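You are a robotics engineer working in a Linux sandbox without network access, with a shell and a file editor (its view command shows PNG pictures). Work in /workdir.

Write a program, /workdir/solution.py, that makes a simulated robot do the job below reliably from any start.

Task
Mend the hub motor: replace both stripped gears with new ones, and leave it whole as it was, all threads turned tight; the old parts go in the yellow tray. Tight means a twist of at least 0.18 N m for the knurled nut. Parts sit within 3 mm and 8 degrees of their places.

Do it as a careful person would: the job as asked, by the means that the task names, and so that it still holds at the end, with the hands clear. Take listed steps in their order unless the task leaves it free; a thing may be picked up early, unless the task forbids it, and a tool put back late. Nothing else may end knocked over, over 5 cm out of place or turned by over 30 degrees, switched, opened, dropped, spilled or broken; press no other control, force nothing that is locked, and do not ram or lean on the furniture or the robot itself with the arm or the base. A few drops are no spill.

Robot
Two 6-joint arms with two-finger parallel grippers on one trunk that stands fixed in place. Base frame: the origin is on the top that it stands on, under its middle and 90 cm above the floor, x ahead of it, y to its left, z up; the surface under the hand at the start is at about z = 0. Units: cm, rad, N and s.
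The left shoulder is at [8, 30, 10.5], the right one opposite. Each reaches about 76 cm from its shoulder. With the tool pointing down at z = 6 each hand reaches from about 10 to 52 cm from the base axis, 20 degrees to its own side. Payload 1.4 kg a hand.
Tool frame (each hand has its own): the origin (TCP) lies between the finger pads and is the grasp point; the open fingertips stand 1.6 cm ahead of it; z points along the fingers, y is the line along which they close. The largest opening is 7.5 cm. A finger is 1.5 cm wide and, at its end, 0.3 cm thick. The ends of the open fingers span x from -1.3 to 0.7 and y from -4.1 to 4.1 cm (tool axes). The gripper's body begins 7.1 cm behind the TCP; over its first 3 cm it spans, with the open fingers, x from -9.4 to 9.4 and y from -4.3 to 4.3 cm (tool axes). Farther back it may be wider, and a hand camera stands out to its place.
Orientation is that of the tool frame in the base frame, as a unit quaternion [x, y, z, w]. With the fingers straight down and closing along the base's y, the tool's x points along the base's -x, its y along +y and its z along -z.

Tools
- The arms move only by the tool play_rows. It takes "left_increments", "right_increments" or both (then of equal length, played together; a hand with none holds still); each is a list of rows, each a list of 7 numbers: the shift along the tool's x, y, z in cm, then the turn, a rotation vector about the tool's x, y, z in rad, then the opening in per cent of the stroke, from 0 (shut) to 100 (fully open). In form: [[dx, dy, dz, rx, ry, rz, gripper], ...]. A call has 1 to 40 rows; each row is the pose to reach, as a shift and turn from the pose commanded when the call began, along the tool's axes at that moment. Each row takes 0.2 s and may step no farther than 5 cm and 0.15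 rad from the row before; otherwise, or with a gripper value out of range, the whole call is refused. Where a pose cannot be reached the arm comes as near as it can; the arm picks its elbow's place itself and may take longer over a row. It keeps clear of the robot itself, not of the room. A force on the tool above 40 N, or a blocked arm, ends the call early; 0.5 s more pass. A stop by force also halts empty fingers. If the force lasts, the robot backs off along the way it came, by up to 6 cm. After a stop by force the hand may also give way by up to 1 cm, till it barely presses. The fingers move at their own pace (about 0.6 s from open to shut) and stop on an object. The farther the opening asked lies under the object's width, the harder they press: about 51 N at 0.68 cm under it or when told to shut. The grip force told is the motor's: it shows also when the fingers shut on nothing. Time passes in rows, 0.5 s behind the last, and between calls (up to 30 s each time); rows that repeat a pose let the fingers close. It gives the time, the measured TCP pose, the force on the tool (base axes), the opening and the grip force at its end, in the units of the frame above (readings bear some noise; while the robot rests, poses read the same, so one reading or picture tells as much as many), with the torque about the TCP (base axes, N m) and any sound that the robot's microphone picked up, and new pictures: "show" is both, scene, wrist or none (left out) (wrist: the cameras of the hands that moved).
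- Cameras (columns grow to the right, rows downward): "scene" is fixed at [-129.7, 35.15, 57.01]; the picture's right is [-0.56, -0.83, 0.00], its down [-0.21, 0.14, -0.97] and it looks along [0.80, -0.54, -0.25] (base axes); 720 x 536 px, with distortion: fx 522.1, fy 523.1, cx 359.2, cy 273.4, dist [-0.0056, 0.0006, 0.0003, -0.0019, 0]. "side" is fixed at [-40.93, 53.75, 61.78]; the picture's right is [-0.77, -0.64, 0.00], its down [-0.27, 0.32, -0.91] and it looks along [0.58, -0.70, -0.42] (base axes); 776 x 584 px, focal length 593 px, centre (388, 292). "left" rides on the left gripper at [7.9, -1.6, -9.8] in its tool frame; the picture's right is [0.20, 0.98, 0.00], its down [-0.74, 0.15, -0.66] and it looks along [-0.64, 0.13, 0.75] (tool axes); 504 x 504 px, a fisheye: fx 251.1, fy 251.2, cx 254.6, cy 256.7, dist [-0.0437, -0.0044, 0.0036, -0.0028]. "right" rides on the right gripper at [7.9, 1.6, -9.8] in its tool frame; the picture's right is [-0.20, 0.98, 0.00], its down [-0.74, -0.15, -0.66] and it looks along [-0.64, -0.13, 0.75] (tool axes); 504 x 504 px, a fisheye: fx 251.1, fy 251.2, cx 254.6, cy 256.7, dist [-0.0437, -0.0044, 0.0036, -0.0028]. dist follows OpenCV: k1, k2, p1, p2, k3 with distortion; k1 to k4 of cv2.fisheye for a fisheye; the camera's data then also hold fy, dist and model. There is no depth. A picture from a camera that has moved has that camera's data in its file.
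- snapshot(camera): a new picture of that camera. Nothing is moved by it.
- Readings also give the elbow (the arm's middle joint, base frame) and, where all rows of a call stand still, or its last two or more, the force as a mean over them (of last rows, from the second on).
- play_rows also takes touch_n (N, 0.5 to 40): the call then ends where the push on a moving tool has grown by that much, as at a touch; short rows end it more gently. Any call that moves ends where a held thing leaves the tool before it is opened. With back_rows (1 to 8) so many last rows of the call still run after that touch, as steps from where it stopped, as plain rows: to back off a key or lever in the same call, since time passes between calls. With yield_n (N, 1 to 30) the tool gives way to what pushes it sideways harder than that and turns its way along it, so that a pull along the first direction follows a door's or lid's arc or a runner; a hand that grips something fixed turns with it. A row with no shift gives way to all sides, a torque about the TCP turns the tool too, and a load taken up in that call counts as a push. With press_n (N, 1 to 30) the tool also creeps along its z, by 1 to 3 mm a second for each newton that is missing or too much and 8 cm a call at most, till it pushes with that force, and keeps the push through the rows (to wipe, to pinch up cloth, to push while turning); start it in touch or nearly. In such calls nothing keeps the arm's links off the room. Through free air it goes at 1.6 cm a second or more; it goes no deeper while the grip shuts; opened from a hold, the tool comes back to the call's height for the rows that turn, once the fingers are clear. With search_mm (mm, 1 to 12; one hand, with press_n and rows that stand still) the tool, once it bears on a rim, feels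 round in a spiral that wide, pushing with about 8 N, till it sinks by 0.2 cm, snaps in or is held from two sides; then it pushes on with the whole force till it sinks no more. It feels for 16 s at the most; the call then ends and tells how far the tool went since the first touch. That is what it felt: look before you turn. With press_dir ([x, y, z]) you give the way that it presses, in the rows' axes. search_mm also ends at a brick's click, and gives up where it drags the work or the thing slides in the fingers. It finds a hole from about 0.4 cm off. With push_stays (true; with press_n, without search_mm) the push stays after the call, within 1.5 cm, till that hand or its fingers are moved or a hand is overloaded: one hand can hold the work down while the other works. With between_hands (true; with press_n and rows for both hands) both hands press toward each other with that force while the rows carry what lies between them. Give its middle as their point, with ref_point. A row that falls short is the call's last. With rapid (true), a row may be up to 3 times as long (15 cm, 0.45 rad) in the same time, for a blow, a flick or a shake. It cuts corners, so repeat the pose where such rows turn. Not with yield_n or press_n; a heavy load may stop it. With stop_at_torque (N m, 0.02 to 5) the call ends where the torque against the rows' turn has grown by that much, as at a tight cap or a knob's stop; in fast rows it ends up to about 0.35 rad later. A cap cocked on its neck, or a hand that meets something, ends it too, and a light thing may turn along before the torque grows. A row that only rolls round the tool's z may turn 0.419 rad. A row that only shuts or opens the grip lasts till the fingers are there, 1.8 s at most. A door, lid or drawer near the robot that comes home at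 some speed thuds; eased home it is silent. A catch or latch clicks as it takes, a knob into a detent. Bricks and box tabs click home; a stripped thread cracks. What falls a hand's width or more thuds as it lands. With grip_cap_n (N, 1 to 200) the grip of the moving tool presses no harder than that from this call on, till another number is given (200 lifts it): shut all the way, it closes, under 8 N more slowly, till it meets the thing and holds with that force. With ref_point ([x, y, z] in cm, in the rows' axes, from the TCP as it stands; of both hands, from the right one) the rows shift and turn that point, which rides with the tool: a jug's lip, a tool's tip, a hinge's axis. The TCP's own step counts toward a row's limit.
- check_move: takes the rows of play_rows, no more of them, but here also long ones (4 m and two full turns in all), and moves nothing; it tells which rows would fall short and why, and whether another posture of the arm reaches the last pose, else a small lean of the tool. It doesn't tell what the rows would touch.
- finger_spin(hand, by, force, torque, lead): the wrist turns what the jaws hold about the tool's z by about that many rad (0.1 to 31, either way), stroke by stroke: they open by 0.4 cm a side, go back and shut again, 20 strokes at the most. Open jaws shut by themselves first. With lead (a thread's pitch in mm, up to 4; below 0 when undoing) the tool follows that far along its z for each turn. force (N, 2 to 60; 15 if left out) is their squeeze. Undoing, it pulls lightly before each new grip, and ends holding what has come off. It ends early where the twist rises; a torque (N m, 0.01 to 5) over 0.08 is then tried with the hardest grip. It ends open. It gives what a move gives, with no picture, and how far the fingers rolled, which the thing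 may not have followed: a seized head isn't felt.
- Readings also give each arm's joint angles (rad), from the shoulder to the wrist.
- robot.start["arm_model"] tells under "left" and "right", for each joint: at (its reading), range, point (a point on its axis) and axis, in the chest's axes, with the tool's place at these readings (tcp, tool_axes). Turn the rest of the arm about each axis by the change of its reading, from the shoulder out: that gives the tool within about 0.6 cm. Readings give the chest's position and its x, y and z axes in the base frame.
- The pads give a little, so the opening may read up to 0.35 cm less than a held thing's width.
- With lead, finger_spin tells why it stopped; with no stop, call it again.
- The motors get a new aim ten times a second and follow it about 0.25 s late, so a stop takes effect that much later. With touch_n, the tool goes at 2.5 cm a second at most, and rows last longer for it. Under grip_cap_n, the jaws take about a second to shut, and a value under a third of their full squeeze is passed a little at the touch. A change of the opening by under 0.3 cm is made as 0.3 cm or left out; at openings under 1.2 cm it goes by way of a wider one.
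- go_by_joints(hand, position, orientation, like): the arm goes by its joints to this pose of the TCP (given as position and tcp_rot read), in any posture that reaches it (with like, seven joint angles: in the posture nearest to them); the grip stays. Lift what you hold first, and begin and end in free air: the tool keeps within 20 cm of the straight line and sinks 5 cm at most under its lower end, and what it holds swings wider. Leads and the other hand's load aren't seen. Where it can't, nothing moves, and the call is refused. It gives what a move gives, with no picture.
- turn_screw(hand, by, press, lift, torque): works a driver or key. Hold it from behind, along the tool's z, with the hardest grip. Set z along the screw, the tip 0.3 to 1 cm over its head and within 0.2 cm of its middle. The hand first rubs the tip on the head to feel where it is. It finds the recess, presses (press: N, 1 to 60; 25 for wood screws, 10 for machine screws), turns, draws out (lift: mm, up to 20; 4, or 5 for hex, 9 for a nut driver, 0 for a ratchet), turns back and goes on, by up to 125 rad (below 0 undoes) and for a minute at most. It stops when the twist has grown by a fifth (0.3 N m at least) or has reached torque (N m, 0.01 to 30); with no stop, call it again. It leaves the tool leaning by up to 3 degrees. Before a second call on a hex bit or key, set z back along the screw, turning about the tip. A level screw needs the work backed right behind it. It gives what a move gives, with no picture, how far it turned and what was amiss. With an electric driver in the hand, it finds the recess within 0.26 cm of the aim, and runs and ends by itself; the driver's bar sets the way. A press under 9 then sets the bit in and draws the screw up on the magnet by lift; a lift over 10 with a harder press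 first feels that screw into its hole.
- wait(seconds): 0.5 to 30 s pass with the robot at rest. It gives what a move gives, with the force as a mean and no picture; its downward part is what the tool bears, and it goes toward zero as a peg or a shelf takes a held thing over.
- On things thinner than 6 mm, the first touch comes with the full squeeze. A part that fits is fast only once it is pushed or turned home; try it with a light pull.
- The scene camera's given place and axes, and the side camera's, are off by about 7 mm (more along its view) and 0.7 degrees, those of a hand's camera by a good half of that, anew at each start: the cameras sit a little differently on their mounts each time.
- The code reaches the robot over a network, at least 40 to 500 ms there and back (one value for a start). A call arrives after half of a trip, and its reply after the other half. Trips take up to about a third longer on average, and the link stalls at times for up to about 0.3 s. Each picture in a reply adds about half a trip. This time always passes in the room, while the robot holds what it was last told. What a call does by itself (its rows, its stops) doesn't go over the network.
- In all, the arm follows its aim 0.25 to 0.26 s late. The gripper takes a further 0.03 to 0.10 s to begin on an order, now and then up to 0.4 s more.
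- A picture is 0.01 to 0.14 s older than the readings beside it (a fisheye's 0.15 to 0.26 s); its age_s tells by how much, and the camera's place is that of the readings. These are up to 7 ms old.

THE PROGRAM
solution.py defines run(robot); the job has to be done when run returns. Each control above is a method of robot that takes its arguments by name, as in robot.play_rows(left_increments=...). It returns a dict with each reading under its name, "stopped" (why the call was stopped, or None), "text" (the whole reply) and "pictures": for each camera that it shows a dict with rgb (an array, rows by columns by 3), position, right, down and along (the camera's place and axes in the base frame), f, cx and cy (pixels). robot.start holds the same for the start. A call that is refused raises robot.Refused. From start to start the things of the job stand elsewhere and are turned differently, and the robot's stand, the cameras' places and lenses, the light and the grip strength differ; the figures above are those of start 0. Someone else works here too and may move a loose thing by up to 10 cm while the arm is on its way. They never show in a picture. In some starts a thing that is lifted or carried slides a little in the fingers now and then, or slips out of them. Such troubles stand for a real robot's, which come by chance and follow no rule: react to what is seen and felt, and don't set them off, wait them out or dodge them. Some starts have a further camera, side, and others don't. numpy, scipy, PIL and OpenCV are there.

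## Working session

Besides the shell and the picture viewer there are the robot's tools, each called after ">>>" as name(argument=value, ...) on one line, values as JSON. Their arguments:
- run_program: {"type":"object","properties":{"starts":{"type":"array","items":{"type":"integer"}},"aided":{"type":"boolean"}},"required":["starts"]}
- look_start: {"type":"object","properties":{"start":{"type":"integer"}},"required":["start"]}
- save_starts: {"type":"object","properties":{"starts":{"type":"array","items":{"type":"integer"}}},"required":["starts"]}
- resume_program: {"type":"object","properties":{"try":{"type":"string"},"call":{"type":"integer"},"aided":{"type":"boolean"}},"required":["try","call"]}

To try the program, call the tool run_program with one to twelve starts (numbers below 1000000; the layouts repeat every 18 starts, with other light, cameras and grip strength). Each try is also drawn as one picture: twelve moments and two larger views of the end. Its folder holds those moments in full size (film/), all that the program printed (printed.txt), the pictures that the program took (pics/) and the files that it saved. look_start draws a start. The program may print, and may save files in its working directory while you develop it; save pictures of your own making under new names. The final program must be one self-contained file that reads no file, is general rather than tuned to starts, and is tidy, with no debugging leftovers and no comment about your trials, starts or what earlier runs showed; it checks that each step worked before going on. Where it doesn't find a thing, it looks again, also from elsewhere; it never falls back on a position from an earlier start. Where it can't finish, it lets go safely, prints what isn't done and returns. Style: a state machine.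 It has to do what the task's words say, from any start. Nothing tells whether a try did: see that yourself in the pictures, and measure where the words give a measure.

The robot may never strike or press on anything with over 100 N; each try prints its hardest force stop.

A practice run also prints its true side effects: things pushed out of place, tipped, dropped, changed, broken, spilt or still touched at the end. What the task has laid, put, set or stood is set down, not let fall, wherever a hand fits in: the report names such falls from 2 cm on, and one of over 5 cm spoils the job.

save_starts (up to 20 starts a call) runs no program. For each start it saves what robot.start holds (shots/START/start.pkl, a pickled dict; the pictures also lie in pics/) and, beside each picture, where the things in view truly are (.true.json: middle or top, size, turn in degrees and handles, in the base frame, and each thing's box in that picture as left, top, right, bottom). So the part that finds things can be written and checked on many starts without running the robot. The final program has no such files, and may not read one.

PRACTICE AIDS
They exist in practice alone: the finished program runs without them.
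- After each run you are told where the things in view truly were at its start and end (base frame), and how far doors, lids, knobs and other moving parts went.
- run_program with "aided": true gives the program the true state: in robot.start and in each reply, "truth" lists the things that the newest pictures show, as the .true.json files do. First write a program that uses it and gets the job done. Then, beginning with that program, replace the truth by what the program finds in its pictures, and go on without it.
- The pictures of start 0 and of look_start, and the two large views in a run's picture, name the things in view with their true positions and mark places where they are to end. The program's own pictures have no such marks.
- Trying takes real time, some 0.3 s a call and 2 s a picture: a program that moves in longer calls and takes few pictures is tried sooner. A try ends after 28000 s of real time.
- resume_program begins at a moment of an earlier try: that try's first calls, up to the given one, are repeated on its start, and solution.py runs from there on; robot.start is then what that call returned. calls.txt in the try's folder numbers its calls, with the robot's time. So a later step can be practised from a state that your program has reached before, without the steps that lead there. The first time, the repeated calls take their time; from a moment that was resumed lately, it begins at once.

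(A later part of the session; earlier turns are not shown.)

```bash
cd /workdir/dev; cat src/j_parts.py src/k_job.py | head -c 29000
```

```text
# ---------------------------------------------------------------- the parts, and how to hold them

GEAR_SEAT = 5.4     # height of a gear's underside on its pin
THREAD_TOP = 12.35  # height of the nut's underside where it meets the thread
PITCH = 0.175
MOST_ROLL = 100 * DEG


class Part(Thing):
    """A part of the motor. seat is its place in the shell's frame; it is threaded on up to entry above that."""

    def __init__(self, name, shape, colour, grip, squeeze, seat=None, entry=None):
        super().__init__(name, shape, colour)
        self.grip, self.squeeze, self.seat, self.entry = grip, squeeze, seat, entry
        self.opening = 2 * shape.hub + 1.2
        self.bad_grasps = []

    def grasp(self, facing, lean):
        """The tool's pose, in the part's frame, that holds it by its hub."""
        axes = turn_z(facing) @ turn([0, -lean, 0]) @ POINTING_DOWN
        return Pose(self.grip * UP - axes @ PAD, axes)


def gear_seat(pin):
    """A gear's place on a pin, turned so that it meshes with the ring."""
    angle = bearing(PINS[pin])
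    ring_tooth = wrap(-angle * RING_TEETH / (2 * np.pi), 1)
    return Pose(PINS[pin] + GEAR_SEAT * UP, turn_z(angle + GEAR.period * (0.5 + ring_tooth)))


def way_out(pose, motor):
    """The poses through which a part is lifted till it is clear of the axle, of its pin or of the bench."""
    place = motor.into(pose.p)
    if norm(place[:2]) < 0.8:
        return [pose.raised(max(AXLE_TOP + 1.1 - place[2], 0.5))]
    if norm(place[:2]) < 5:
        clear = pose.raised(max(PIN_TOP + 1.2 - place[2], 1.5))
        return [clear, clear.moved(2 * unit(at_height(pose.p - motor.p, 0)) + 0.6 * UP)]
    return [pose.raised(4.5)]


def best_grasp(room, part, motor, seat=None, seat_roll=0.0):
    """The grasp with the most room for the hand where the part is and, if given, at its seat."""
    hand, obstacles = room.hand, room.obstacles(part)
    steps = 4 * PLANET_TEETH if part.shape in (GEAR, OLD_GEAR) else 48
    facings = np.arange(steps) * 2 * np.pi / steps

    def worth(pose, grasp, wanted_roll):
        tool = pose @ grasp
        roll = hand.roll_of(tool)
        if abs(roll) > MOST_ROLL + 5 * DEG:
            return -np.inf
        gap = min(room.clearance(obstacles, tool, width) for width in (2 * part.shape.hub, part.opening))
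        return min(2 * gap, 0.5 + gap, 1.3 + 0.2 * gap, 2) - 0.3 * (roll - wanted_roll) ** 2 if gap > -0.2 else -np.inf

    @functools.cache
    def in_reach(pose, facing, lean):
        grasp = part.grasp(facings[facing], lean)
        return hand.reaches(way_out(pose, motor)[-1].raised(0.5) @ grasp, pose @ grasp)

    options = []
    for lean in np.array([0, 4, 8, 12, 16, 21, 27, -6, -12]) * DEG:
        here = [worth(part.pose, part.grasp(facing, lean), 0) - 3 * abs(lean)
                - sum(np.exp(-(wrap(facing - bad) / 0.3) ** 2) for bad in part.bad_grasps) for facing in facings]
        if seat is None:
            options += [(here[i], lean, i, None) for i in range(steps)]
            continue
        there = [worth(seat, part.grasp(facing, lean), seat_roll) for facing in facings]
        stride = round(steps * (part.shape.period or 0) / (2 * np.pi)) or 1
        keep_yaw = 0 if part.shape in (GEAR, NUT) else 3
        options += [(here[i] + there[j] - keep_yaw * abs(wrap(facings[i] - facings[j])), lean, i, j)
                    for i in range(steps) for j in range(i % stride, steps, stride)]
    for score, lean, i, j in sorted((option for option in options if option[0] > -np.inf), key=lambda option: -option[0]):
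        if (seat is None or in_reach(seat, j, lean)) and in_reach(part.pose, i, lean):
            dev.note("grasp", part.name, score, "lean", lean / DEG, "rolls", hand.roll_of(part.pose @ part.grasp(facings[i], lean)) / DEG, seat and hand.roll_of(seat @ part.grasp(facings[j], lean)) / DEG)  # dev
            return part.grasp(facings[i], lean), 0.0 if seat is None else facings[j] - facings[i]
    raise Setback(f"there is no way to hold the {part.name}")


# ---------------------------------------------------------------- the job

TIGHT = 0.18        # N m
# Places to look from, in groups: degrees round the shoulder, and reach.
SEARCH_ROUNDS = [[(-48, 32), (-58, 43), (-70, 40)], [(-70, 28), (-45, 28), (-25, 25), (0, 32)], [(10, 25), (30, 33), (45, 30), (65, 26)]]


class Job:
    """The state machine: each state is a method that gives the next one.

    steps lists what is left to do: each a part and the state that takes it once it is in the hand, or
    no part and a state that works on the motor.
    """

    def __init__(self, robot):
        self.robot, self.hand = robot, Hand(robot)
        self.home = self.hand.pose
        self.room = self.part = self.grasp = self.hold = None
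        self.shell, self.axle = Thing("motor", RIM), Thing("axle", AXLE)
        self.tray = Thing("yellow tray", TRAY, YELLOW)
        self.nut = Part("nut", NUT, RED, 0.8, 30, Pose(11.4 * UP), AXLE_TOP - 11.4)
        self.spacer = Part("spacer", SPACER, BLUE, 0.8, 15, Pose(10.4 * UP), AXLE_TOP - 10.4)
        self.cover = Part("cover", COVER, PALE, 3.2, 40, Pose(6.8 * UP), 4.0)
        self.retainer = Part("retainer", RETAINER, YELLOW, 1.0, 30, Pose(7.4 * UP), AXLE_TOP - 7.4)
        self.old = [Part("stripped gear", OLD_GEAR, BROWN, 1.68, 30) for _ in range(2)]
        self.new = [Part("new gear", GEAR, PALE, 1.68, 30, entry=PIN_TOP - GEAR_SEAT) for _ in range(2)]
        self.stack = [self.nut, self.spacer, self.cover, self.retainer]
        self.steps = [(None, "make_room"), (None, "survey"), *((part, "park") for part in self.stack), (None, "inspect"),
                      *((gear, "scrap") for gear in self.old),
                      *((part, "mount") for part in self.new + self.stack[::-1]), (None, "tighten"), (None, "review")]
        self.setbacks = self.all_setbacks = 0

    def run(self):
        state = self.choose
        while state:
            dev.state(self, state)  # dev
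            try:
                state = state()
            except (Setback, self.robot.Refused) as trouble:
                print(f"Setback: {trouble}")
                dev.note("SETBACK", trouble)  # dev
                self.setbacks += 1
                self.all_setbacks += 1
                state = self.recover if self.setbacks <= 8 and self.all_setbacks <= 30 else self.give_up
            except GiveUp as trouble:
                print(f"Cannot go on: {trouble}")
                state = self.give_up

    # ------------------------------------------------------------ states

    def choose(self):
        if not self.steps:
            return self.finish
        part, goal = self.steps[0]
        self.part = part or self.nut
        if part is None or self.hold:
            return getattr(self, goal)
        return self.approach if self.part.pose else self.search

    def step_done(self):
        self.steps.pop(0)
        self.setbacks = 0
        return self.choose

    def make_room(self):
        """Draws the idle right hand up, back and aside."""
        rows = [[11 * share, -8 * share, -7 * share, 0, 0, 0, 100] for share in np.linspace(0.125, 1, 8).tolist()]
        self.robot.play_rows(right_increments=rows)
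        return self.step_done

    def survey(self):
        """Finds the motor, corrects the arm's readings by it and notes what stands round it."""
        hand = self.hand
        hand.resume()
        face, views = calibrate(hand, find_motor(hand))
        self.shell.pose = self.axle.pose = Pose(face - FACE_HEIGHT * UP)
        for part in self.stack:
            part.pose = self.seat_of(part)
        self.room = Room(hand, views, self.shell.pose.p)
        self.room.things = [self.shell, self.axle, self.tray, *self.stack, *self.old, *self.new]
        for thing in self.tray, *self.new:
            thing.pose = self.room.spot(thing, views)
        return self.step_done

    def search(self):
        self.seek(self.part)
        return self.choose

    def approach(self):
        """Brings the open hand over the part and makes sure that it is there."""
        part, goal = self.steps[0]
        if part is self.nut and self.on_thread():
            return self.unscrew
        if goal == "scrap":
            self.find_tray()
            if self.in_tray(part.pose.p):
                return self.step_done
        seat = self.seat_of(part) if goal == "mount" else None
        try:
            self.grasp, twist = best_grasp(self.room, part, self.shell.pose, seat, 70 * DEG if part is self.nut else 0)
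        except Setback:
            if seat is None:
                raise
            self.steps.insert(0, (part, "park"))
            raise
        self.room.travel(way_out(part.pose, self.shell.pose)[-1] @ self.grasp, part.opening)
        self.confirm(part, self.hand.look())
        if self.shell.shape is RIM and self.in_motor(part.pose):
            part.seat = Pose(part.seat.p, turn_z(part.pose.yaw))
        part.pose = part.pose @ Pose(np.zeros(3), turn_z(-twist))
        self.grasp = Pose(np.zeros(3), turn_z(twist)) @ self.grasp
        return self.take

    def take(self):
        """Grips the part and lifts it clear."""
        hand, part = self.hand, self.part
        part.bad_grasps.append(bearing(-self.grasp.R[:, 0]))

        def over(height):
            return part.pose @ self.grasp.raised(height)

        hand.move(*(pose @ self.grasp for pose in way_out(part.pose, self.shell.pose)[-2::-1]), over(2.2), pace=1)
        self.confirm(part, hand.look(), 0.15)
        hand.creep(over(1.6), over(1.0), pace=0.3)
        hand.creep(over(0), pace=0.4)
        if (hand.pose.p - over(0).p) @ part.pose.R[:, 2] > 0.4:
            raise Setback(f"the fingers met something over the {part.name}")
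        self.close_on(part)
        slack = at_height(hand.slack, 0)
        hand.move(*((pose @ self.grasp).moved(slack) for pose in way_out(part.pose, self.shell.pose)), pace=0.5)
        part.bad_grasps.clear()
        self.check_hold(hand.look(), 0.1)
        return self.choose

    def unscrew(self):
        """Undoes the nut, stroke by stroke, and lifts it off once a light pull draws it up."""
        hand, nut = self.hand, self.nut
        turning = self.nut_turning()
        self.room.travel(turning(-MOST_ROLL, 1.5), nut.opening)
        self.sight_motor(hand.look())
        hand.move(turning(-MOST_ROLL, 0.3))
        heights = []
        for stroke in range(24):
            hand.creep(turning(-MOST_ROLL), pace=0.3)
            heights.append(self.nut_height(hand.look()))
            if stroke >= 5 and heights[-1] - heights[-6] < 0.15:
                break
            self.close_on(nut, 200 if heights[-1] < nut.seat.p[2] + 0.2 else None)
            hand.spin(turning(0, 0.1), turning(MOST_ROLL, 0.2))
            if heights[-1] > THREAD_TOP - 0.3:
                before = hand.pose.p[2]
                hand.move(turning(MOST_ROLL, 0.85), pace=0.3, rest=2)
                dev.note("pull", hand.pose.p[2] - before)  # dev
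                if hand.pose.p[2] - before > 0.3:
                    hand.move(turning(MOST_ROLL, 1.8), pace=0.3)
                    self.check_hold(hand.look(), 0.1)
                    if self.level_of(nut) > AXLE_TOP + 0.3:
                        return self.choose
                hand.move(turning(MOST_ROLL, 0.2), pace=0.3)
            self.let_go()
            nut.pose = nut.pose.raised(PITCH * MOST_ROLL / np.pi)
            hand.spin(turning(0, 0.2), turning(-MOST_ROLL, 0.3))
        raise Setback("the nut does not come off")

    def park(self):
        """Stands the part on a free spot of the bench."""
        hand, part = self.hand, self.part
        spot = self.room.free_spot(part)
        facing = bearing(-self.hold.inverse().R[:, 0])
        place = Pose(spot, turn_z(bearing(spot - hand.shoulder) - facing))
        self.carry(place.raised(4))
        hand.move(place.raised(1.2) @ self.hold.inverse(), pace=0.8)
        hand.creep(place.raised(0.6) @ self.hold.inverse(), pace=0.3)
        self.lower()
        if part.pose.p[2] > spot[2] + 0.62:
            self.room.rule_out(spot, part.shape.radius)
            raise Setback(f"something lies under the {part.name}")
        self.let_go()
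        self.withdraw()
        self.confirm(part, hand.look())
        return self.step_done

    def inspect(self):
        """Looks into the open motor: where the pins and the ring's teeth are, and which gears are stripped."""
        hand, views = self.hand, []
        for side in -1, 1:
            above = self.shell.pose.p + 14.5 * UP + side * 2.5 * np.cross(UP, unit(at_height(self.shell.pose.p - hand.shoulder, 0)))
            self.room.travel(hand.least_leaning(above, -side * 40 * DEG), STROKE)
            views.append(hand.look())
        centre, spread = self.shell.pose.p, [0.1, 0.1, HELD_FAST, HELD_FAST, HELD_FAST, 0.08]
        hubs, share = max((HUBS.fit(views, Pose(centre, turn_z(yaw)), spread, (5, 3, 2))
                           for yaw in np.arange(0, HUBS.period, 0.17)), key=lambda fit: fit[1])
        screens = [(AXLE, hubs)] + [(GEAR, hubs @ gear_seat(pin)) for pin in range(3)]
        rings = [SHELL.fit(views, Pose(hubs.p, turn_z(hubs.yaw + pin * HUBS.period)), spread[:5] + [0.02], (3, 2, 1.5), screens=screens)
                 for pin in range(3)]
        ring, ring_share = min(rings, key=lambda fit: abs(wrap(fit[0].yaw - hubs.yaw, HUBS.period)) / 0.03 - 10 * fit[1])
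        errors = [[colour_error(GEAR, ring @ gear_seat(pin), views, colour, screens[:1]) for colour in (BROWN, PALE)]
                  for pin in range(3)]
        stripped = [pin for pin, (brown, pale) in enumerate(errors) if brown < pale]
        dev.note("inspect", hubs.p, hubs.yaw / DEG, share, [(round(fit[0].yaw / DEG, 1), round(fit[1], 2)) for fit in rings], ring.yaw / DEG, np.ravel(errors), stripped)  # dev
        if min(share, ring_share) < SEEN or len(stripped) != 2:
            raise Setback("the motor's inside was not made out")
        for part in self.stack:
            yaw = self.seat_of(part).yaw - ring.yaw
            part.seat = Pose(part.seat.p, turn_z(yaw - wrap(yaw, part.shape.period) if part.shape.period else yaw))
        self.shell.shape, self.shell.pose, self.axle.pose = SHELL, ring, ring
        for pin, old, new in zip(stripped, self.old, self.new):
            old.seat = new.seat = gear_seat(pin)
            old.pose = self.seat_of(old)
        sound, = {0, 1, 2} - set(stripped)
        self.room.things.append(Thing("sound gear", GEAR, PALE, ring @ gear_seat(sound)))
        return self.step_done

    def scrap(self):
        """Sets the stripped gear down in the tray."""
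        hand, gear, tray = self.hand, self.part, self.tray
        self.find_tray()
        self.room.travel(self.tray_stance().raised(5.5), thing=gear, hold=self.hold)
        view = hand.look()
        self.check_hold(view)
        self.confirm(tray, view)
        stance = self.tray_stance()
        hand.move(stance.raised(5), stance.raised(1.2), pace=0.8)
        hand.creep(stance.raised(0.6), pace=0.3)
        self.lower()
        self.let_go()
        hand.move(hand.aim.backed(6), pace=0.8)
        place = self.brown_patch(hand.look(), gear)
        if place is None:
            gear.lose()
            raise Setback("the stripped gear does not show in the tray")
        gear.pose = place
        return self.step_done

    def mount(self):
        """Threads the part onto its pin or the axle, down to its seat."""
        hand, part = self.hand, self.part
        depth = THREAD_TOP + 0.1 - part.seat.p[2] if part is self.nut else 0.0

        def over(height):
            return self.seat_of(part).raised(height) @ self.hold.inverse()

        way = way_out(self.seat_of(part), self.shell.pose)
        fits = hand.reaches(over(depth)) and self.room.clearance(self.room.obstacles(part), over(depth), hand.width) > -0.15
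        if not fits or self.setbacks == 4:
            self.steps.insert(0, (part, "park"))
            raise Setback(f"the {part.name} has to be gripped anew")
        self.carry(way[-1])
        hand.move(*(pose @ self.hold.inverse() for pose in way[-2::-1]), over(part.entry + 1.1), pace=0.6)
        view = hand.look()
        self.check_hold(view)
        self.sight_motor(view)
        hand.creep(*(over(part.entry + height) for height in (0.8, 0.5, 0.2)))
        aside, sag = at_height(hand.slack, 0), hand.slack[2]
        dev.note("entry miss", (hand.pose.p - over(part.entry + 0.2).p) * 10, "turn", hand.pose.way_to(over(0))[3:] / DEG)  # dev
        for height in np.linspace(part.entry - 0.7, depth - 0.4, int(np.ceil((part.entry - depth + 0.7) / 1.1))):
            hand.move(over(height).moved(aside), pace=0.2)
            if hand.pose.p[2] - over(max(height, depth - 0.2)).p[2] > 0.45:
                if not self.wiggle(max(sag, 0)):
                    break
                aside = at_height(hand.pose.p - over(0).p, 0)
                hand.move(over(height).moved(aside), pace=0.2)
        self.check_hold(hand.look(), 0.2)
        dev.note("down", self.level_of(part) - part.seat.p[2] - depth)  # dev
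        if self.level_of(part) - part.seat.p[2] - depth > 0.3:
            raise Setback(f"the {part.name} has not reached its seat")
        if part is self.nut:
            return self.start_thread
        self.let_go()
        self.withdraw()
        return self.check_seat

    def check_seat(self):
        part, view = self.part, self.hand.look()
        self.sight_motor(view)
        seat = self.seat_of(part)
        part.pose, share = self.height_fit(part, view, seat)
        dev.note("seat", part.name, (part.pose.p - seat.p) * 10, wrap(part.pose.yaw - seat.yaw) / DEG, share)  # dev
        if share < SEEN:
            part.lose()
            raise Setback(f"the {part.name} does not show at its seat")
        if part.pose.p[2] - seat.p[2] > 0.25:
            raise Setback(f"the {part.name} sits too high")
        part.pose = seat
        return self.step_done

    def start_thread(self):
        """Turns the nut into its thread before it is let go."""
        hand, seat = self.hand, self.seat_of(self.nut)
        down = Pose(at_height(seat.p, self.shell.pose.p[2] + THREAD_TOP - 0.4), seat.R)
        rolls = np.linspace(0, -MOST_ROLL - hand.roll_of(hand.aim), 5)
        hand.move(*(down.moved(0, roll * UP) @ self.hold.inverse() for roll in rolls), pace=1)
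        self.let_go()
        self.nut.pose = down.raised(0.35)
        return self.step_done

    def tighten(self):
        """Runs the nut down with a light grip, then turns it home while the twist is read."""
        hand, nut = self.hand, self.nut
        if nut.pose is None:
            self.steps.insert(0, (nut, "mount"))
            return self.choose
        turning, heights = self.nut_turning(), []
        if norm(hand.pose.p - turning(0).p) > 2:
            self.room.travel(turning(0, 1.5), nut.opening)
        while True:
            hand.spin(turning(0, 0.2), turning(MOST_ROLL, 0.3))
            hand.creep(turning(MOST_ROLL), pace=0.3)
            heights.append(self.nut_height(hand.look()))
            seated = heights[-1] < nut.seat.p[2] + 0.12
            if len(heights) > 24 or not seated and len(heights) > 4 and heights[-5] - heights[-1] < 0.12:
                self.steps.insert(0, (nut, "mount"))
                raise Setback("the nut does not run down")
            if seated and self.turn_home(turning):
                return self.step_done
            if not seated:
                self.close_on(nut, 22)
                hand.spin(turning(0, -0.2), turning(-MOST_ROLL, -0.25))
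                dev.note("run down", hand.torque[2])  # dev
                self.let_go()
                nut.pose = nut.pose.raised(-PITCH * MOST_ROLL / np.pi)

    def review(self):
        """A last look at the whole motor."""
        hand = self.hand
        hand.move(hand.aim.raised(1.5), pace=0.8)
        self.room.travel(hand.least_leaning(self.shell.pose.p + 16 * UP), STROKE)
        view = hand.look()
        self.sight_motor(view)
        for part in self.cover, self.nut:
            pose, share = self.height_fit(part, view, self.seat_of(part))
            dev.note("review", part.name, (pose.p - self.seat_of(part).p) * 10, share)  # dev
            if share < SEEN or abs(pose.p[2] - self.seat_of(part).p[2]) > 0.25:
                raise Setback(f"the {part.name} is not in its place")
        return self.step_done

    def finish(self):
        self.room.travel(self.hand.least_leaning(at_height(self.home.p, self.room.bench + 16)), STROKE)
        print("The motor is mended.")

    def recover(self):
        """Gets the hand clear, with the part if it still holds it."""
        hand, part = self.hand, self.part
        hand.resume()
        if self.room is None:
            return self.choose
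        if self.hold and not self.grips(part):
            part.pose, self.hold = hand.pose @ self.hold, None
            part.lose()
        if not self.hold or part is self.nut and self.on_thread():
            self.hold = None
            hand.grip(max(hand.width, part.opening))
        if self.hold and self.in_motor(hand.pose @ self.hold):
            hand.move(*(pose @ self.hold.inverse() for pose in way_out(hand.pose @ self.hold, self.shell.pose)), pace=0.5)
        elif hand.pose.p[2] < self.room.bench + 16:
            with contextlib.suppress(Setback):
                hand.move(hand.aim.backed(3), pace=0.8)
        return self.choose

    def give_up(self):
        """Sets down what the hand holds, draws back and tells what is left."""
        left = [f"{goal} the {part.name}" if part else goal for part, goal in self.steps]
        for last_act in self.recover, self.park_if_held, self.retire:
            with contextlib.suppress(Setback, GiveUp, self.robot.Refused):
                last_act()
        print("Not done: " + ", ".join(left) + ".")

    def park_if_held(self):
        if self.hold:
            self.park()

    def retire(self):
        if self.room and not self.hold:
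            self.room.travel(self.hand.least_leaning(at_height(self.home.p, self.room.bench + 16)), STROKE)

    # ------------------------------------------------------------ looking

    def seat_of(self, part):
        return self.shell.pose @ part.seat

    def level_of(self, part):
        return part.pose.p[2] - self.shell.pose.p[2]

    def on_thread(self):
        return norm((self.nut.pose.p - self.shell.pose.p)[:2]) < 0.5 and self.level_of(self.nut) < THREAD_TOP + 0.2

    def in_motor(self, pose):
        return norm((pose.p - self.shell.pose.p)[:2]) < 5

    def in_tray(self, points, margin=0.0):
        return self.tray.pose is not None and (np.abs(self.tray.pose.into(points)[..., :2]) < np.subtract(TRAY_FLOOR, margin)).all(-1)

    def screens(self, thing):
        """What may stand before the thing in a picture."""
        near = [(shape, pose) for shape, pose in self.room.others(thing) if norm((pose.p - thing.pose.p)[:2]) < 18]
        return [(shape, pose) for shape, pose in near if shape is not TRAY]

    def sight_motor(self, view):
        """Corrects the motor's place by its cover if that is on, else by its shell."""
        closed = self.cover.pose is not None and norm(self.cover.pose.p - self.seat_of(self.cover).p) < 0.5
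        thing = self.cover if closed else self.shell
        spread = [0.1, 0.1, HELD_FAST, HELD_FAST, HELD_FAST, 0.01 if thing.shape.period else HELD_FAST]
        pose, share = thing.shape.fit([view], thing.pose, spread, (4, 3, 2, 1.5), screens=self.screens(thing))
        dev.note("motor", thing.name, (pose.p - thing.pose.p) * 10, pose.yaw / DEG, share)  # dev
        if share > SEEN:
            shift = pose @ thing.pose.inverse()
            for other in self.room.things:
                if other.pose and self.in_motor(other.pose) and not (self.hold and other is self.part):
                    other.pose = shift @ other.pose
        return share > SEEN

    def confirm(self, thing, view, spread=0.4):
        """Corrects the thing's place by the view; where it is not seen there, it counts as lost."""
        shape, pose = thing.shape, thing.pose
        if self.in_motor(pose) and self.sight_motor(view) and shape is OLD_GEAR and norm(thing.pose.p - self.seat_of(thing).p) < 0.3:
            share, pose = 1.0, thing.pose
        else:
            spreads = [spread, spread, HELD_FAST, HELD_FAST, HELD_FAST, 0.1 if shape.period else HELD_FAST]
            pose, share = shape.fit([view], thing.pose, spreads, (8, 5, 3, 2, 1.5) if spread > 0.2 else (4, 3, 2, 1.5),
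                                    screens=self.screens(thing))
            if shape is RETAINER and spread > 0.2:
                pose, share = shape.fit([view], turned_to_holes(pose, [view], self.screens(thing)), spreads, screens=self.screens(thing))
        off_colour = colour_error(shape, pose, [view], thing.colour, self.screens(thing))
        dev.note("confirm", thing.name, (pose.p - thing.pose.p) * 10, pose.yaw / DEG, share, off_colour)  # dev
        if shape is TRAY:
            there = tray_is_there(view, pose, self.screens(thing))
        else:
            there = share > SEEN + min(0.15, 0.5 * norm(pose.p - thing.pose.p)) and off_colour < 1.8
        if not there:
            thing.lose()
            raise Setback(f"the {thing.name} is not where it was")
        thing.pose = pose

    def height_fit(self, part, view, pose):
        """Fits a part that is on the axle or a pin, so that only its height is in doubt."""
        spread = [0.03, 0.03, 0.2, HELD_FAST, HELD_FAST, 0.05 if part.shape.period else HELD_FAST]
        return max((part.shape.fit([view], pose.raised(height), spread, screens=self.screens(part)) for height in (0, 0.45, 0.9)),
                   key=lambda fit: fit[1])

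    def nut_height(self, view):
        pose, share = self.height_fit(self.nut, view, Pose(at_height(self.shell.pose.p, self.nut.pose.p[2] - 0.1)))
        dev.note("nut", pose.p[2] - self.shell.pose.p[2], share, view.agreed)  # dev
        if share < SEEN:
            self.nut.lose()
            raise Setback("the nut does not show on the axle")
        self.nut.pose = Pose(at_height(self.shell.pose.p, pose.p[2]))
        return self.level_of(self.nut)

    def check_hold(self, view, lead=-0.05):
        """Makes sure that the part is still in the fingers, and measures how it sits there.

        It is taken to have slid down if its outline fits there better by lead.
        """
        part, shape = self.part, self.part.shape
        if not self.grips(part):
            raise Setback(f"the {part.name} has slipped out of the fingers")
        expected = view.tool @ self.hold

        def fit(guess, spread):
            return shape.fit([view], guess, [*spread, 0.02, 0.04, 0.1 if shape.period else HELD_FAST], axes=view.tool.R,
                             screens=[(AXLE, self.axle.pose)])

        pose, share = fit(expected, (0.15, 0.08, 0.05))
        slides = itertools.product((0.25, 0.5, 0.75, 1.0), (-0.12, 0, 0.12) if shape.period else (0,))
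        slid, slid_share = max((fit(expected.moved(-drop * UP, twist * UP), (0.03, 0.05, 0.15)) for drop, twist in slides),
                               key=lambda found: found[1])
        if slid.p[2] < expected.p[2] - 0.15 and slid_share > max(share + lead, SEEN + 0.1):
            dev.note("slid", share, slid_share)  # dev
            pose, share = slid, slid_share
        dev.note("hold", part.name, self.hold.way_to(view.tool.inverse() @ pose) * [10, 10, 10, 57, 57, 57], share, "pad", pose.into(view.tool.out(PAD)))  # dev
        if share > SEEN:
            self.hold = view.tool.inverse() @ pose
        part.pose = view.tool @ self.hold

    def brown_patch(self, view, gear):
        """The pose of a gear in the tray that is not the other one, by its redder colour; None if there is none."""
        grid = plan_grid(self.tray.pose.p + 1.2 * UP, 9)
        rgb, shown = view.colours(view.project(grid)), in_sight(view, grid) & self.in_tray(grid, 0.3)
        redness = log_colour(rgb) @ [1, -1, 0]
        patch = shown & (redness > np.percentile(redness[shown], 30) + 0.13) if shown.any() else shown
        for other in self.old:
            if other is not gear and other.pose:
                patch &= norm((grid - other.pose.p)[..., :2]) > 2.3
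        cells = blobs(patch, 3 / CELL ** 2)
        dev.note("patch", [len(c) * CELL ** 2 for c in cells])  # dev
        return Pose(grid[cells[0][:, 1], cells[0][:, 0]].mean(0) - 0.8 * UP) if cells else None

    def find_tray(self):
        """Seeks the tray if its place is not known; a gear that lay in it has gone along."""
        tray = self.tray
        if tray.pose is None:
            self.seek(tray)
            for gear in self.old:
                if tray.last_pose and gear.pose and gear is not self.part and not self.in_motor(gear.pose):
                    gear.pose = tray.pose @ tray.last_pose.inverse() @ gear.pose

    def seek(self, thing):
        """Looks for a thi
```

```bash
cd /workdir/dev; sed -n '/def seek/,$p' src/k_job.py; cat src/i_room.py
```

```text
    def seek(self, thing):
        """Looks for a thing round where it was lost, then over the bench from right to left."""
        hand, bench = self.hand, self.room.bench
        rounds = [[(angle * DEG, reach) for angle, reach in stations] for stations in SEARCH_ROUNDS]
        if thing.last_pose:
            way = thing.last_pose.p - hand.shoulder
            rounds.insert(0, [(bearing(way) + side * 0.3, np.clip(norm(way[:2]) - 2, 25, 44)) for side in (-1, 0, 1)])
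        for stations in rounds:
            views = []
            for angle, reach in stations:
                with contextlib.suppress(Setback):
                    hand.resume()
                    stance = hand.least_leaning(at_height(hand.shoulder + reach * heading(angle), bench + (19 if self.hold else 16)))
                    self.room.travel(stance, None if self.hold else STROKE, self.part, self.hold)
                    views.append(hand.look())
            thing.pose = self.room.spot(thing, views)
            if thing.pose:
                return
        raise Setback(f"the {thing.name} was not found")

    # ------------------------------------------------------------ handling

    def grips(self, part):
        return -0.5 < self.hand.width - 2 * part.shape.hub < 0.3 and self.hand.opening == 0

    def close_on(self, part, squeeze=None):
        self.hand.grip(0, squeeze or part.squeeze)
        if not self.grips(part):
            raise Setback(f"the fingers did not close on the {part.name}")
        self.hold = self.hand.pose.inverse() @ part.pose

    def let_go(self):
        """Takes the arm's push off the part and opens the fingers."""
        hand, part = self.hand, self.part
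        if hand.slack[2] < -0.15:
            hand.move(hand.aim.raised(-hand.slack[2]), pace=0.3, rest=0)
        hand.grip(part.opening)
        self.hold = None

    def withdraw(self):
        """Draws the open fingers back from the part that they have let go."""
        hand, part = self.hand, self.part
        grasp = part.pose.inverse() @ hand.aim
        hand.move(*(pose @ grasp for pose in way_out(part.pose, self.shell.pose)), pace=0.8)

    def carry(self, place):
        """Brings the held part to a place in the air."""
        self.room.travel(place @ self.hold.inverse(), thing=self.part, hold=self.hold)
        self.check_hold(self.hand.look())

    def lower(self):
        """Lowers the held part from just over a top until that bears it."""
        hand = self.hand
        free = hand.slack[2]
        for _ in range(5):
            hand.move(hand.aim.raised(-0.35), pace=0.18)
            if free - hand.slack[2] > 0.25:
                self.part.pose = hand.pose @ self.hold
                dev.note("set down", self.part.pose.p, self.part.pose.tilt / DEG, self.room.bench)  # dev
                self.part.pose = Pose(self.part.pose.p, turn_z(self.part.pose.yaw))
                return
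        raise Setback(f"nothing bore the {self.part.name}")

    def wiggle(self, sag):
        """Circles and twists the blocked part ever wider, pressing lightly; tells whether it sank."""
        hand, seat = self.hand, self.seat_of(self.part)
        level, angles = hand.pose.p[2], np.arange(0, 2.4 * np.pi, 0.65)
        pressed = Pose(at_height(seat.p, (hand.pose @ self.hold).p[2] + sag - 0.5), seat.R)
        dev.note("wiggle at", (hand.pose @ self.hold).p[2] - seat.p[2])  # dev
        for radius in np.arange(0.2, 0.65, 0.07):
            hand.move(*(pressed.moved(radius * heading(angle), 0.3 * radius * np.sin(angle) * UP) @ self.hold.inverse()
                        for angle in angles + 9 * radius))
            if hand.pose.p[2] < level - 0.2:
                return True
        return False

    def tray_stance(self):
        """The tool's pose that stands the held gear on a free part of the tray's floor."""
        hand, gear, tray = self.hand, self.part, self.tray.pose
        spots = tray.out([[x, y, TRAY.top] for x in np.arange(-3.2, 3.3, 0.8) for y in (-1.7, 0, 1.7)])
        taken = [other.pose.p for other in self.old if other is not gear and other.pose]
        obstacles, options = self.room.obstacles(gear), []
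        for spot, lean in itertools.product(spots, np.arange(15, 56, 5) * DEG):
            stance = hand.stance(spot, lean)
            skin = (stance @ self.hold).out(gear.shape.skin)
            stance = stance.moved(spot - at_height(skin.mean(0), skin[:, 2].min()))
            gap = min(self.room.clearance(obstacles, stance, gear.opening), *(norm((spot - place)[:2]) - 3.8 for place in taken), 1.2)
            options.append((gap - 2 * lean - 0.03 * norm(spot - hand.shoulder), gap, stance))
        for _, gap, stance in sorted(options, key=lambda option: -option[0]):
            if gap > 0.2 and hand.reaches(stance.raised(5.5), stance):
                dev.note("tray stance", stance.p, np.arccos(-stance.R[2, 2]) / DEG, gap)  # dev
                return stance
        raise Setback("the tray is out of reach")

    def nut_turning(self):
        """Gives a function for the tool's pose that holds the nut on the axle, at a roll and a height over it."""
        hand, nut, axis = self.hand, self.nut, self.shell.pose.p
        outward = bearing(axis - hand.shoulder)
        top = Pose(axis + (THREAD_TOP + 0.9) * UP)
        lean = next((lean for lean in np.arange(0, 14, 2) * DEG
                     if hand.reaches(*(top @ nut.grasp(outward + roll, lean) for roll in np.linspace(-1, 1, 5) * MOST_ROLL))), 10 * DEG)
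        dev.note("nut lean", lean / DEG)  # dev
        return lambda roll, height=0.0: Pose(nut.pose.p + height * UP) @ nut.grasp(outward + roll, lean)

    def turn_home(self, turning):
        """One slow stroke with the hardest grip; tells whether the nut took a twist well over the one asked for."""
        hand = self.hand
        rolls = np.arange(MOST_ROLL, -MOST_ROLL, -15 * DEG)
        friction = []
        for roll in rolls[1:4]:
            hand.move(turning(roll), pace=1, rest=2)
            friction.append(hand.torque[2])
        hand.move(turning(rolls[0]))
        self.close_on(self.nut, 200)
        twists = []
        for roll in rolls[1:]:
            hand.move(turning(roll), pace=1, rest=2)
            twists.append(hand.torque[2] - max(friction))
            tight = twists[-1] > 1.5 * TIGHT or len(twists) > 3 and min(twists[-4:]) > 1.15 * TIGHT
            if tight:
                break
        dev.note("turn home", np.array(friction), np.array(twists), hand.squeeze)  # dev
        self.let_go()
        return tight


def run(robot):
    Job(robot).run()


# ---------------------------------------------------------------- the room round the hand

BOARD = 1.2         # height of the work board over the bench
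ARM_FOOT = 6.5      # radius of the arm's foot
PAD = np.array([0.1, 0.0, 0.9])     # the point between the pads that a part's axis goes through
# A finger from its root to its tip: z, x of its back, its thickness.
FINGER_PROFILE = np.array([[-5.0, -5.0, 2.3], [-3.3, -4.1, 1.55], [-1.5, -3.2, 0.78], [TIP, -0.45, 0.3]])
BODY_POINTS = np.array([[x, y, z] for x in (-9.4, 9.4) for y in (-4.3, -2, 0, 2, 4.3) for z in (-7.1, -11.5)]
                       + [[-9.0, 0.0, -20.0]])


def box_distance(*beyond):
    """Distance from a box, given how far points lie beyond it along each axis; negative inside."""
    beyond = np.stack(beyond, -1)
    return norm(np.maximum(beyond, 0)) + np.minimum(beyond.max(-1), 0)


def gripper_distance(points, opening):
    """Distance of points, in tool axes, from the fingers, the gripper's body and the wrist."""
    x, y, z = points[:, 0], np.abs(points[:, 1]), points[:, 2]
    back, thick = (np.interp(z, FINGER_PROFILE[:, 0], FINGER_PROFILE[:, k]) for k in (1, 2))
    fingers = box_distance(np.maximum(back - x, x - 0.7), np.maximum(opening / 2 - y, y - opening / 2 - thick), z - TIP)
    body = box_distance(np.abs(x) - 9.4, y - 4.3, np.abs(z + 9.3) - 2.2)
    wrist = box_distance(np.hypot(x + 4.4, y) - 4.5, z + 11.5)
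    return np.minimum(fingers, np.minimum(body, wrist))


class Thing:
    """Something that stands in the room or is held; pose is None while it is not known where it is."""

    def __init__(self, name, shape, colour=None, pose=None):
        self.name, self.shape, self.colour, self.pose = name, shape, colour, pose
        self.last_pose = None

    def lose(self):
        self.pose, self.last_pose = None, self.pose

    def turned_as_before(self, pose):
        """Of the poses that look like this one, that which is turned least from the last known."""
        if self.last_pose is None:
            return pose
        back = (pose.inverse() @ self.last_pose).yaw
        return pose @ Pose(np.zeros(3), turn_z(back - wrap(back, self.shape.period) if self.shape.period else back))


class Wall:
    """The upright sheet behind the motor, as the plane that most of the map's points near it lie on."""

    def __init__(self, feature_map, motor):
        points = feature_map.points[np.trace(feature_map.covariance, axis1=1, axis2=2) < 1]
        away = norm((points - motor)[:, :2])
        points = points[(points[:, 2] > motor[2] + 4) & (away > 8) & (away < 35)]
        self.frame, on_it = None, points[:0]
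        for a, b, c in np.random.default_rng(0).choice(points, (300, 3)) if len(points) > 30 else ():
            normal = unit(np.cross(b - a, c - a))
            near = points[np.abs((points - a) @ normal) < 0.5]
            if abs(normal[2]) < 0.5 and norm(normal) > 0.5 and len(near) > max(len(on_it), 25):
                on_it = near
        if len(on_it):
            middle = on_it.mean(0)
            normal = np.linalg.svd(on_it - middle, full_matrices=False)[2][2]
            normal *= np.sign((motor - middle) @ normal)
            along = unit(np.cross(UP, normal))
            self.frame = Pose(middle, np.stack([along, np.cross(normal, along), normal], 1))
            self.ends = np.percentile(self.frame.into(on_it)[:, 0], [0, 100]) + [-4, 4]

    def distance(self, points):
        """How far points lie before the wall or beside it; negative behind it."""
        if self.frame is None:
            return np.full(points.shape[:-1], 99.0)
        local = self.frame.into(points)
        return box_distance(np.abs(local[..., 0] - self.ends.mean()) - np.ptp(self.ends) / 2, local[..., 2])


class Room:
    """What is known to stand near the motor; finds free ways, free spots and lost things."""

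    def __init__(self, hand, views, foot):
        self.hand, self.foot, self.bench = hand, foot, foot[2]
        self.wall = Wall(hand.map, foot)
        self.things = []
        self.grid = plan_grid(at_height(hand.shoulder + [20, 0, 0], self.bench), 45)
        self.bare = cv2.distanceTransform(plain_cells(views, self.grid).astype(np.uint8), cv2.DIST_L2, 5) * CELL

    def others(self, thing):
        return [(other.shape, other.pose) for other in self.things if other is not thing and other.pose]

    def obstacles(self, thing):
        return np.vstack([pose.out(shape.skin) for shape, pose in self.others(thing)])

    def clearance(self, obstacles, tool, opening, load=None):
        """The least gap between the hand, with its load (shape, pose in the hand) if any, and all else."""
        local = tool.into(obstacles[norm(obstacles - tool.p) < 18])
        body = tool.out(BODY_POINTS)
        gaps = [gripper_distance(local, opening), self.wall.distance(body), body[:, 2] - self.bench - BOARD,
                norm((body - self.hand.shoulder)[:, :2]) - ARM_FOOT]
        if load:
            shape, hold = load
            near = hold.into(local)
            gaps += [box_distance(norm(near[:, :2]) - shape.radius, np.abs(near[:, 2] - shape.height / 2) - shape.height / 2),
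                     self.wall.distance((tool @ hold).out(shape.skin))]
        return np.concatenate(gaps).min()

    def travel(self, goal, opening=None, thing=None, hold=None):
        """Swings the hand, with the thing that it holds if any, to the goal by the lowest way that is clear."""
        hand, load = self.hand, (thing.shape, hold) if hold else None
        obstacles = self.obstacles(thing if hold else None)
        lowest = np.vstack([[0, 0, TIP], *([hold.out(thing.shape.skin)] if hold else [])])
        widths = {hand.width, hand.width if opening is None else opening}

        def gap(tool):
            return min(tool.out(lowest)[:, 2].min() - self.bench - BOARD - 1,
                       *(self.clearance(obstacles, tool, width, load) for width in widths))

        ends = [(end, gap(end)) for end in (hand.aim, goal)]
        last, best, most = hand.joints_near(goal), None, -np.inf
        for height, inward in sorted(itertools.product((0, 9, 12, 15, 18, 21), (0, 5, 12, 30)), key=lambda way: way[0] + way[1] ** 0.7):
            vias = [self._drawn_in(end, inward).raised(max(0, self.bench + height - end.p[2])) for end, _ in ends]
            orders = self._swing([hand.order, *map(hand.joints_near, vias), last])
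            tools = [hand.pose_at(q) for q in orders]
            spare = min(gap(tool) - min(2.0, *(there - 0.2 + 0.15 * norm(tool.p - end.p) for end, there in ends))
                        for tool in tools)
            if spare > most:
                best, most = orders, spare
            if spare >= 0:
                break
        dev.note("travel", height, inward, most, [there for _, there in ends])  # dev
        if most < -0.8:
            raise Setback("no clear way was found")
        hand.play_orders(best, opening)

    def _drawn_in(self, tool, way):
        """The tool's pose drawn toward the shoulder, but not too near to it."""
        inward = at_height(self.hand.shoulder - tool.p, 0)
        return tool.moved(np.clip(norm(inward) - 26, 0, way) * unit(inward))

    def _swing(self, stops):
        """Orders along straight lines in joint space, with a short rest at each stop."""
        orders = []
        for a, b in zip(stops, stops[1:]):
            way = self.hand.pose_at(a).way_to(self.hand.pose_at(b))
            count = int(np.ceil(max(norm(way[:3]) / 2.2, np.abs(b - a).sum() / 0.14) - 0.02))
            orders += [*np.linspace(a, b, count + 1)[1:], b] if count else []
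        return orders or stops[-1:]

    def free_spot(self, thing):
        """A bare spot on the bench before the arm, with room for the thing and for the hand round it."""
        radius, near = thing.shape.radius, at_height(self.hand.shoulder + [26, 4, 0], self.bench)
        room = np.min([self.bare, self.wall.distance(self.grid) - 4, norm(self.grid - self.foot) - 18], 0) - radius
        for shape, pose in self.others(thing):
            room = np.minimum(room, norm((self.grid - pose.p)[..., :2]) - shape.radius - radius)
        reach = norm((self.grid - self.hand.shoulder)[..., :2])
        score = np.minimum(room, 5) - 0.12 * norm(self.grid - near) - np.maximum(np.abs(reach - 30) - 5, 0)
        best = np.unravel_index(np.where(room > 1.5, score, -np.inf).argmax(), score.shape)
        if room[best] <= 1.5:
            raise Setback(f"there is no free spot for the {thing.name}")
        return self.grid[best]

    def rule_out(self, spot, radius):
        self.bare = np.minimum(self.bare, norm(self.grid - spot) - radius)

    def spot(self, thing, views):
        """The thing's pose as the views show it, or None."""
        shape, others, motor = thing.shape, self.others(thing), self.foot
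        grids = []
        for level in 0, BOARD, 5.4, 6.6, 7.6, 9.4, 11.4:
            on_motor = level > BOARD
            grid = plan_grid(motor + (level + shape.height / 2) * UP, 9 if on_motor else 55)
            off_axis, reach = (norm((grid - point)[..., :2]) for point in (motor, self.hand.shoulder))
            grids.append((grid, ((off_axis < 6.5) == on_motor) & (reach > 12) & (reach < (68 if shape is TRAY else 50)) & (self.wall.distance(grid) > 1)))
        places = [place for place in likely_places(shape, thing.colour, views, grids)
                  if not any(other is shape and norm(pose.into(place) - other.height / 2 * UP) < 2 for other, pose in others)]
        best, most = None, 0.58 if shape is TRAY else 0.47
        for place in places[:4]:
            pose, share, used = fit_anyhow(shape, views, place, others)
            dev.note("spot", thing.name, place, pose and pose.p, pose and pose.tilt / DEG, share, pose and colour_error(shape, pose, used, thing.colour, others))  # dev
            if share > most and colour_error(shape, pose, used, thing.colour, others) < 1.5:
                best, most = pose if pose.tilt > 5 * DEG else Pose(pose.p, turn_z(pose.yaw)), share
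            if most > 0.68:
                break
        return best and thing.turned_as_before(best)
```

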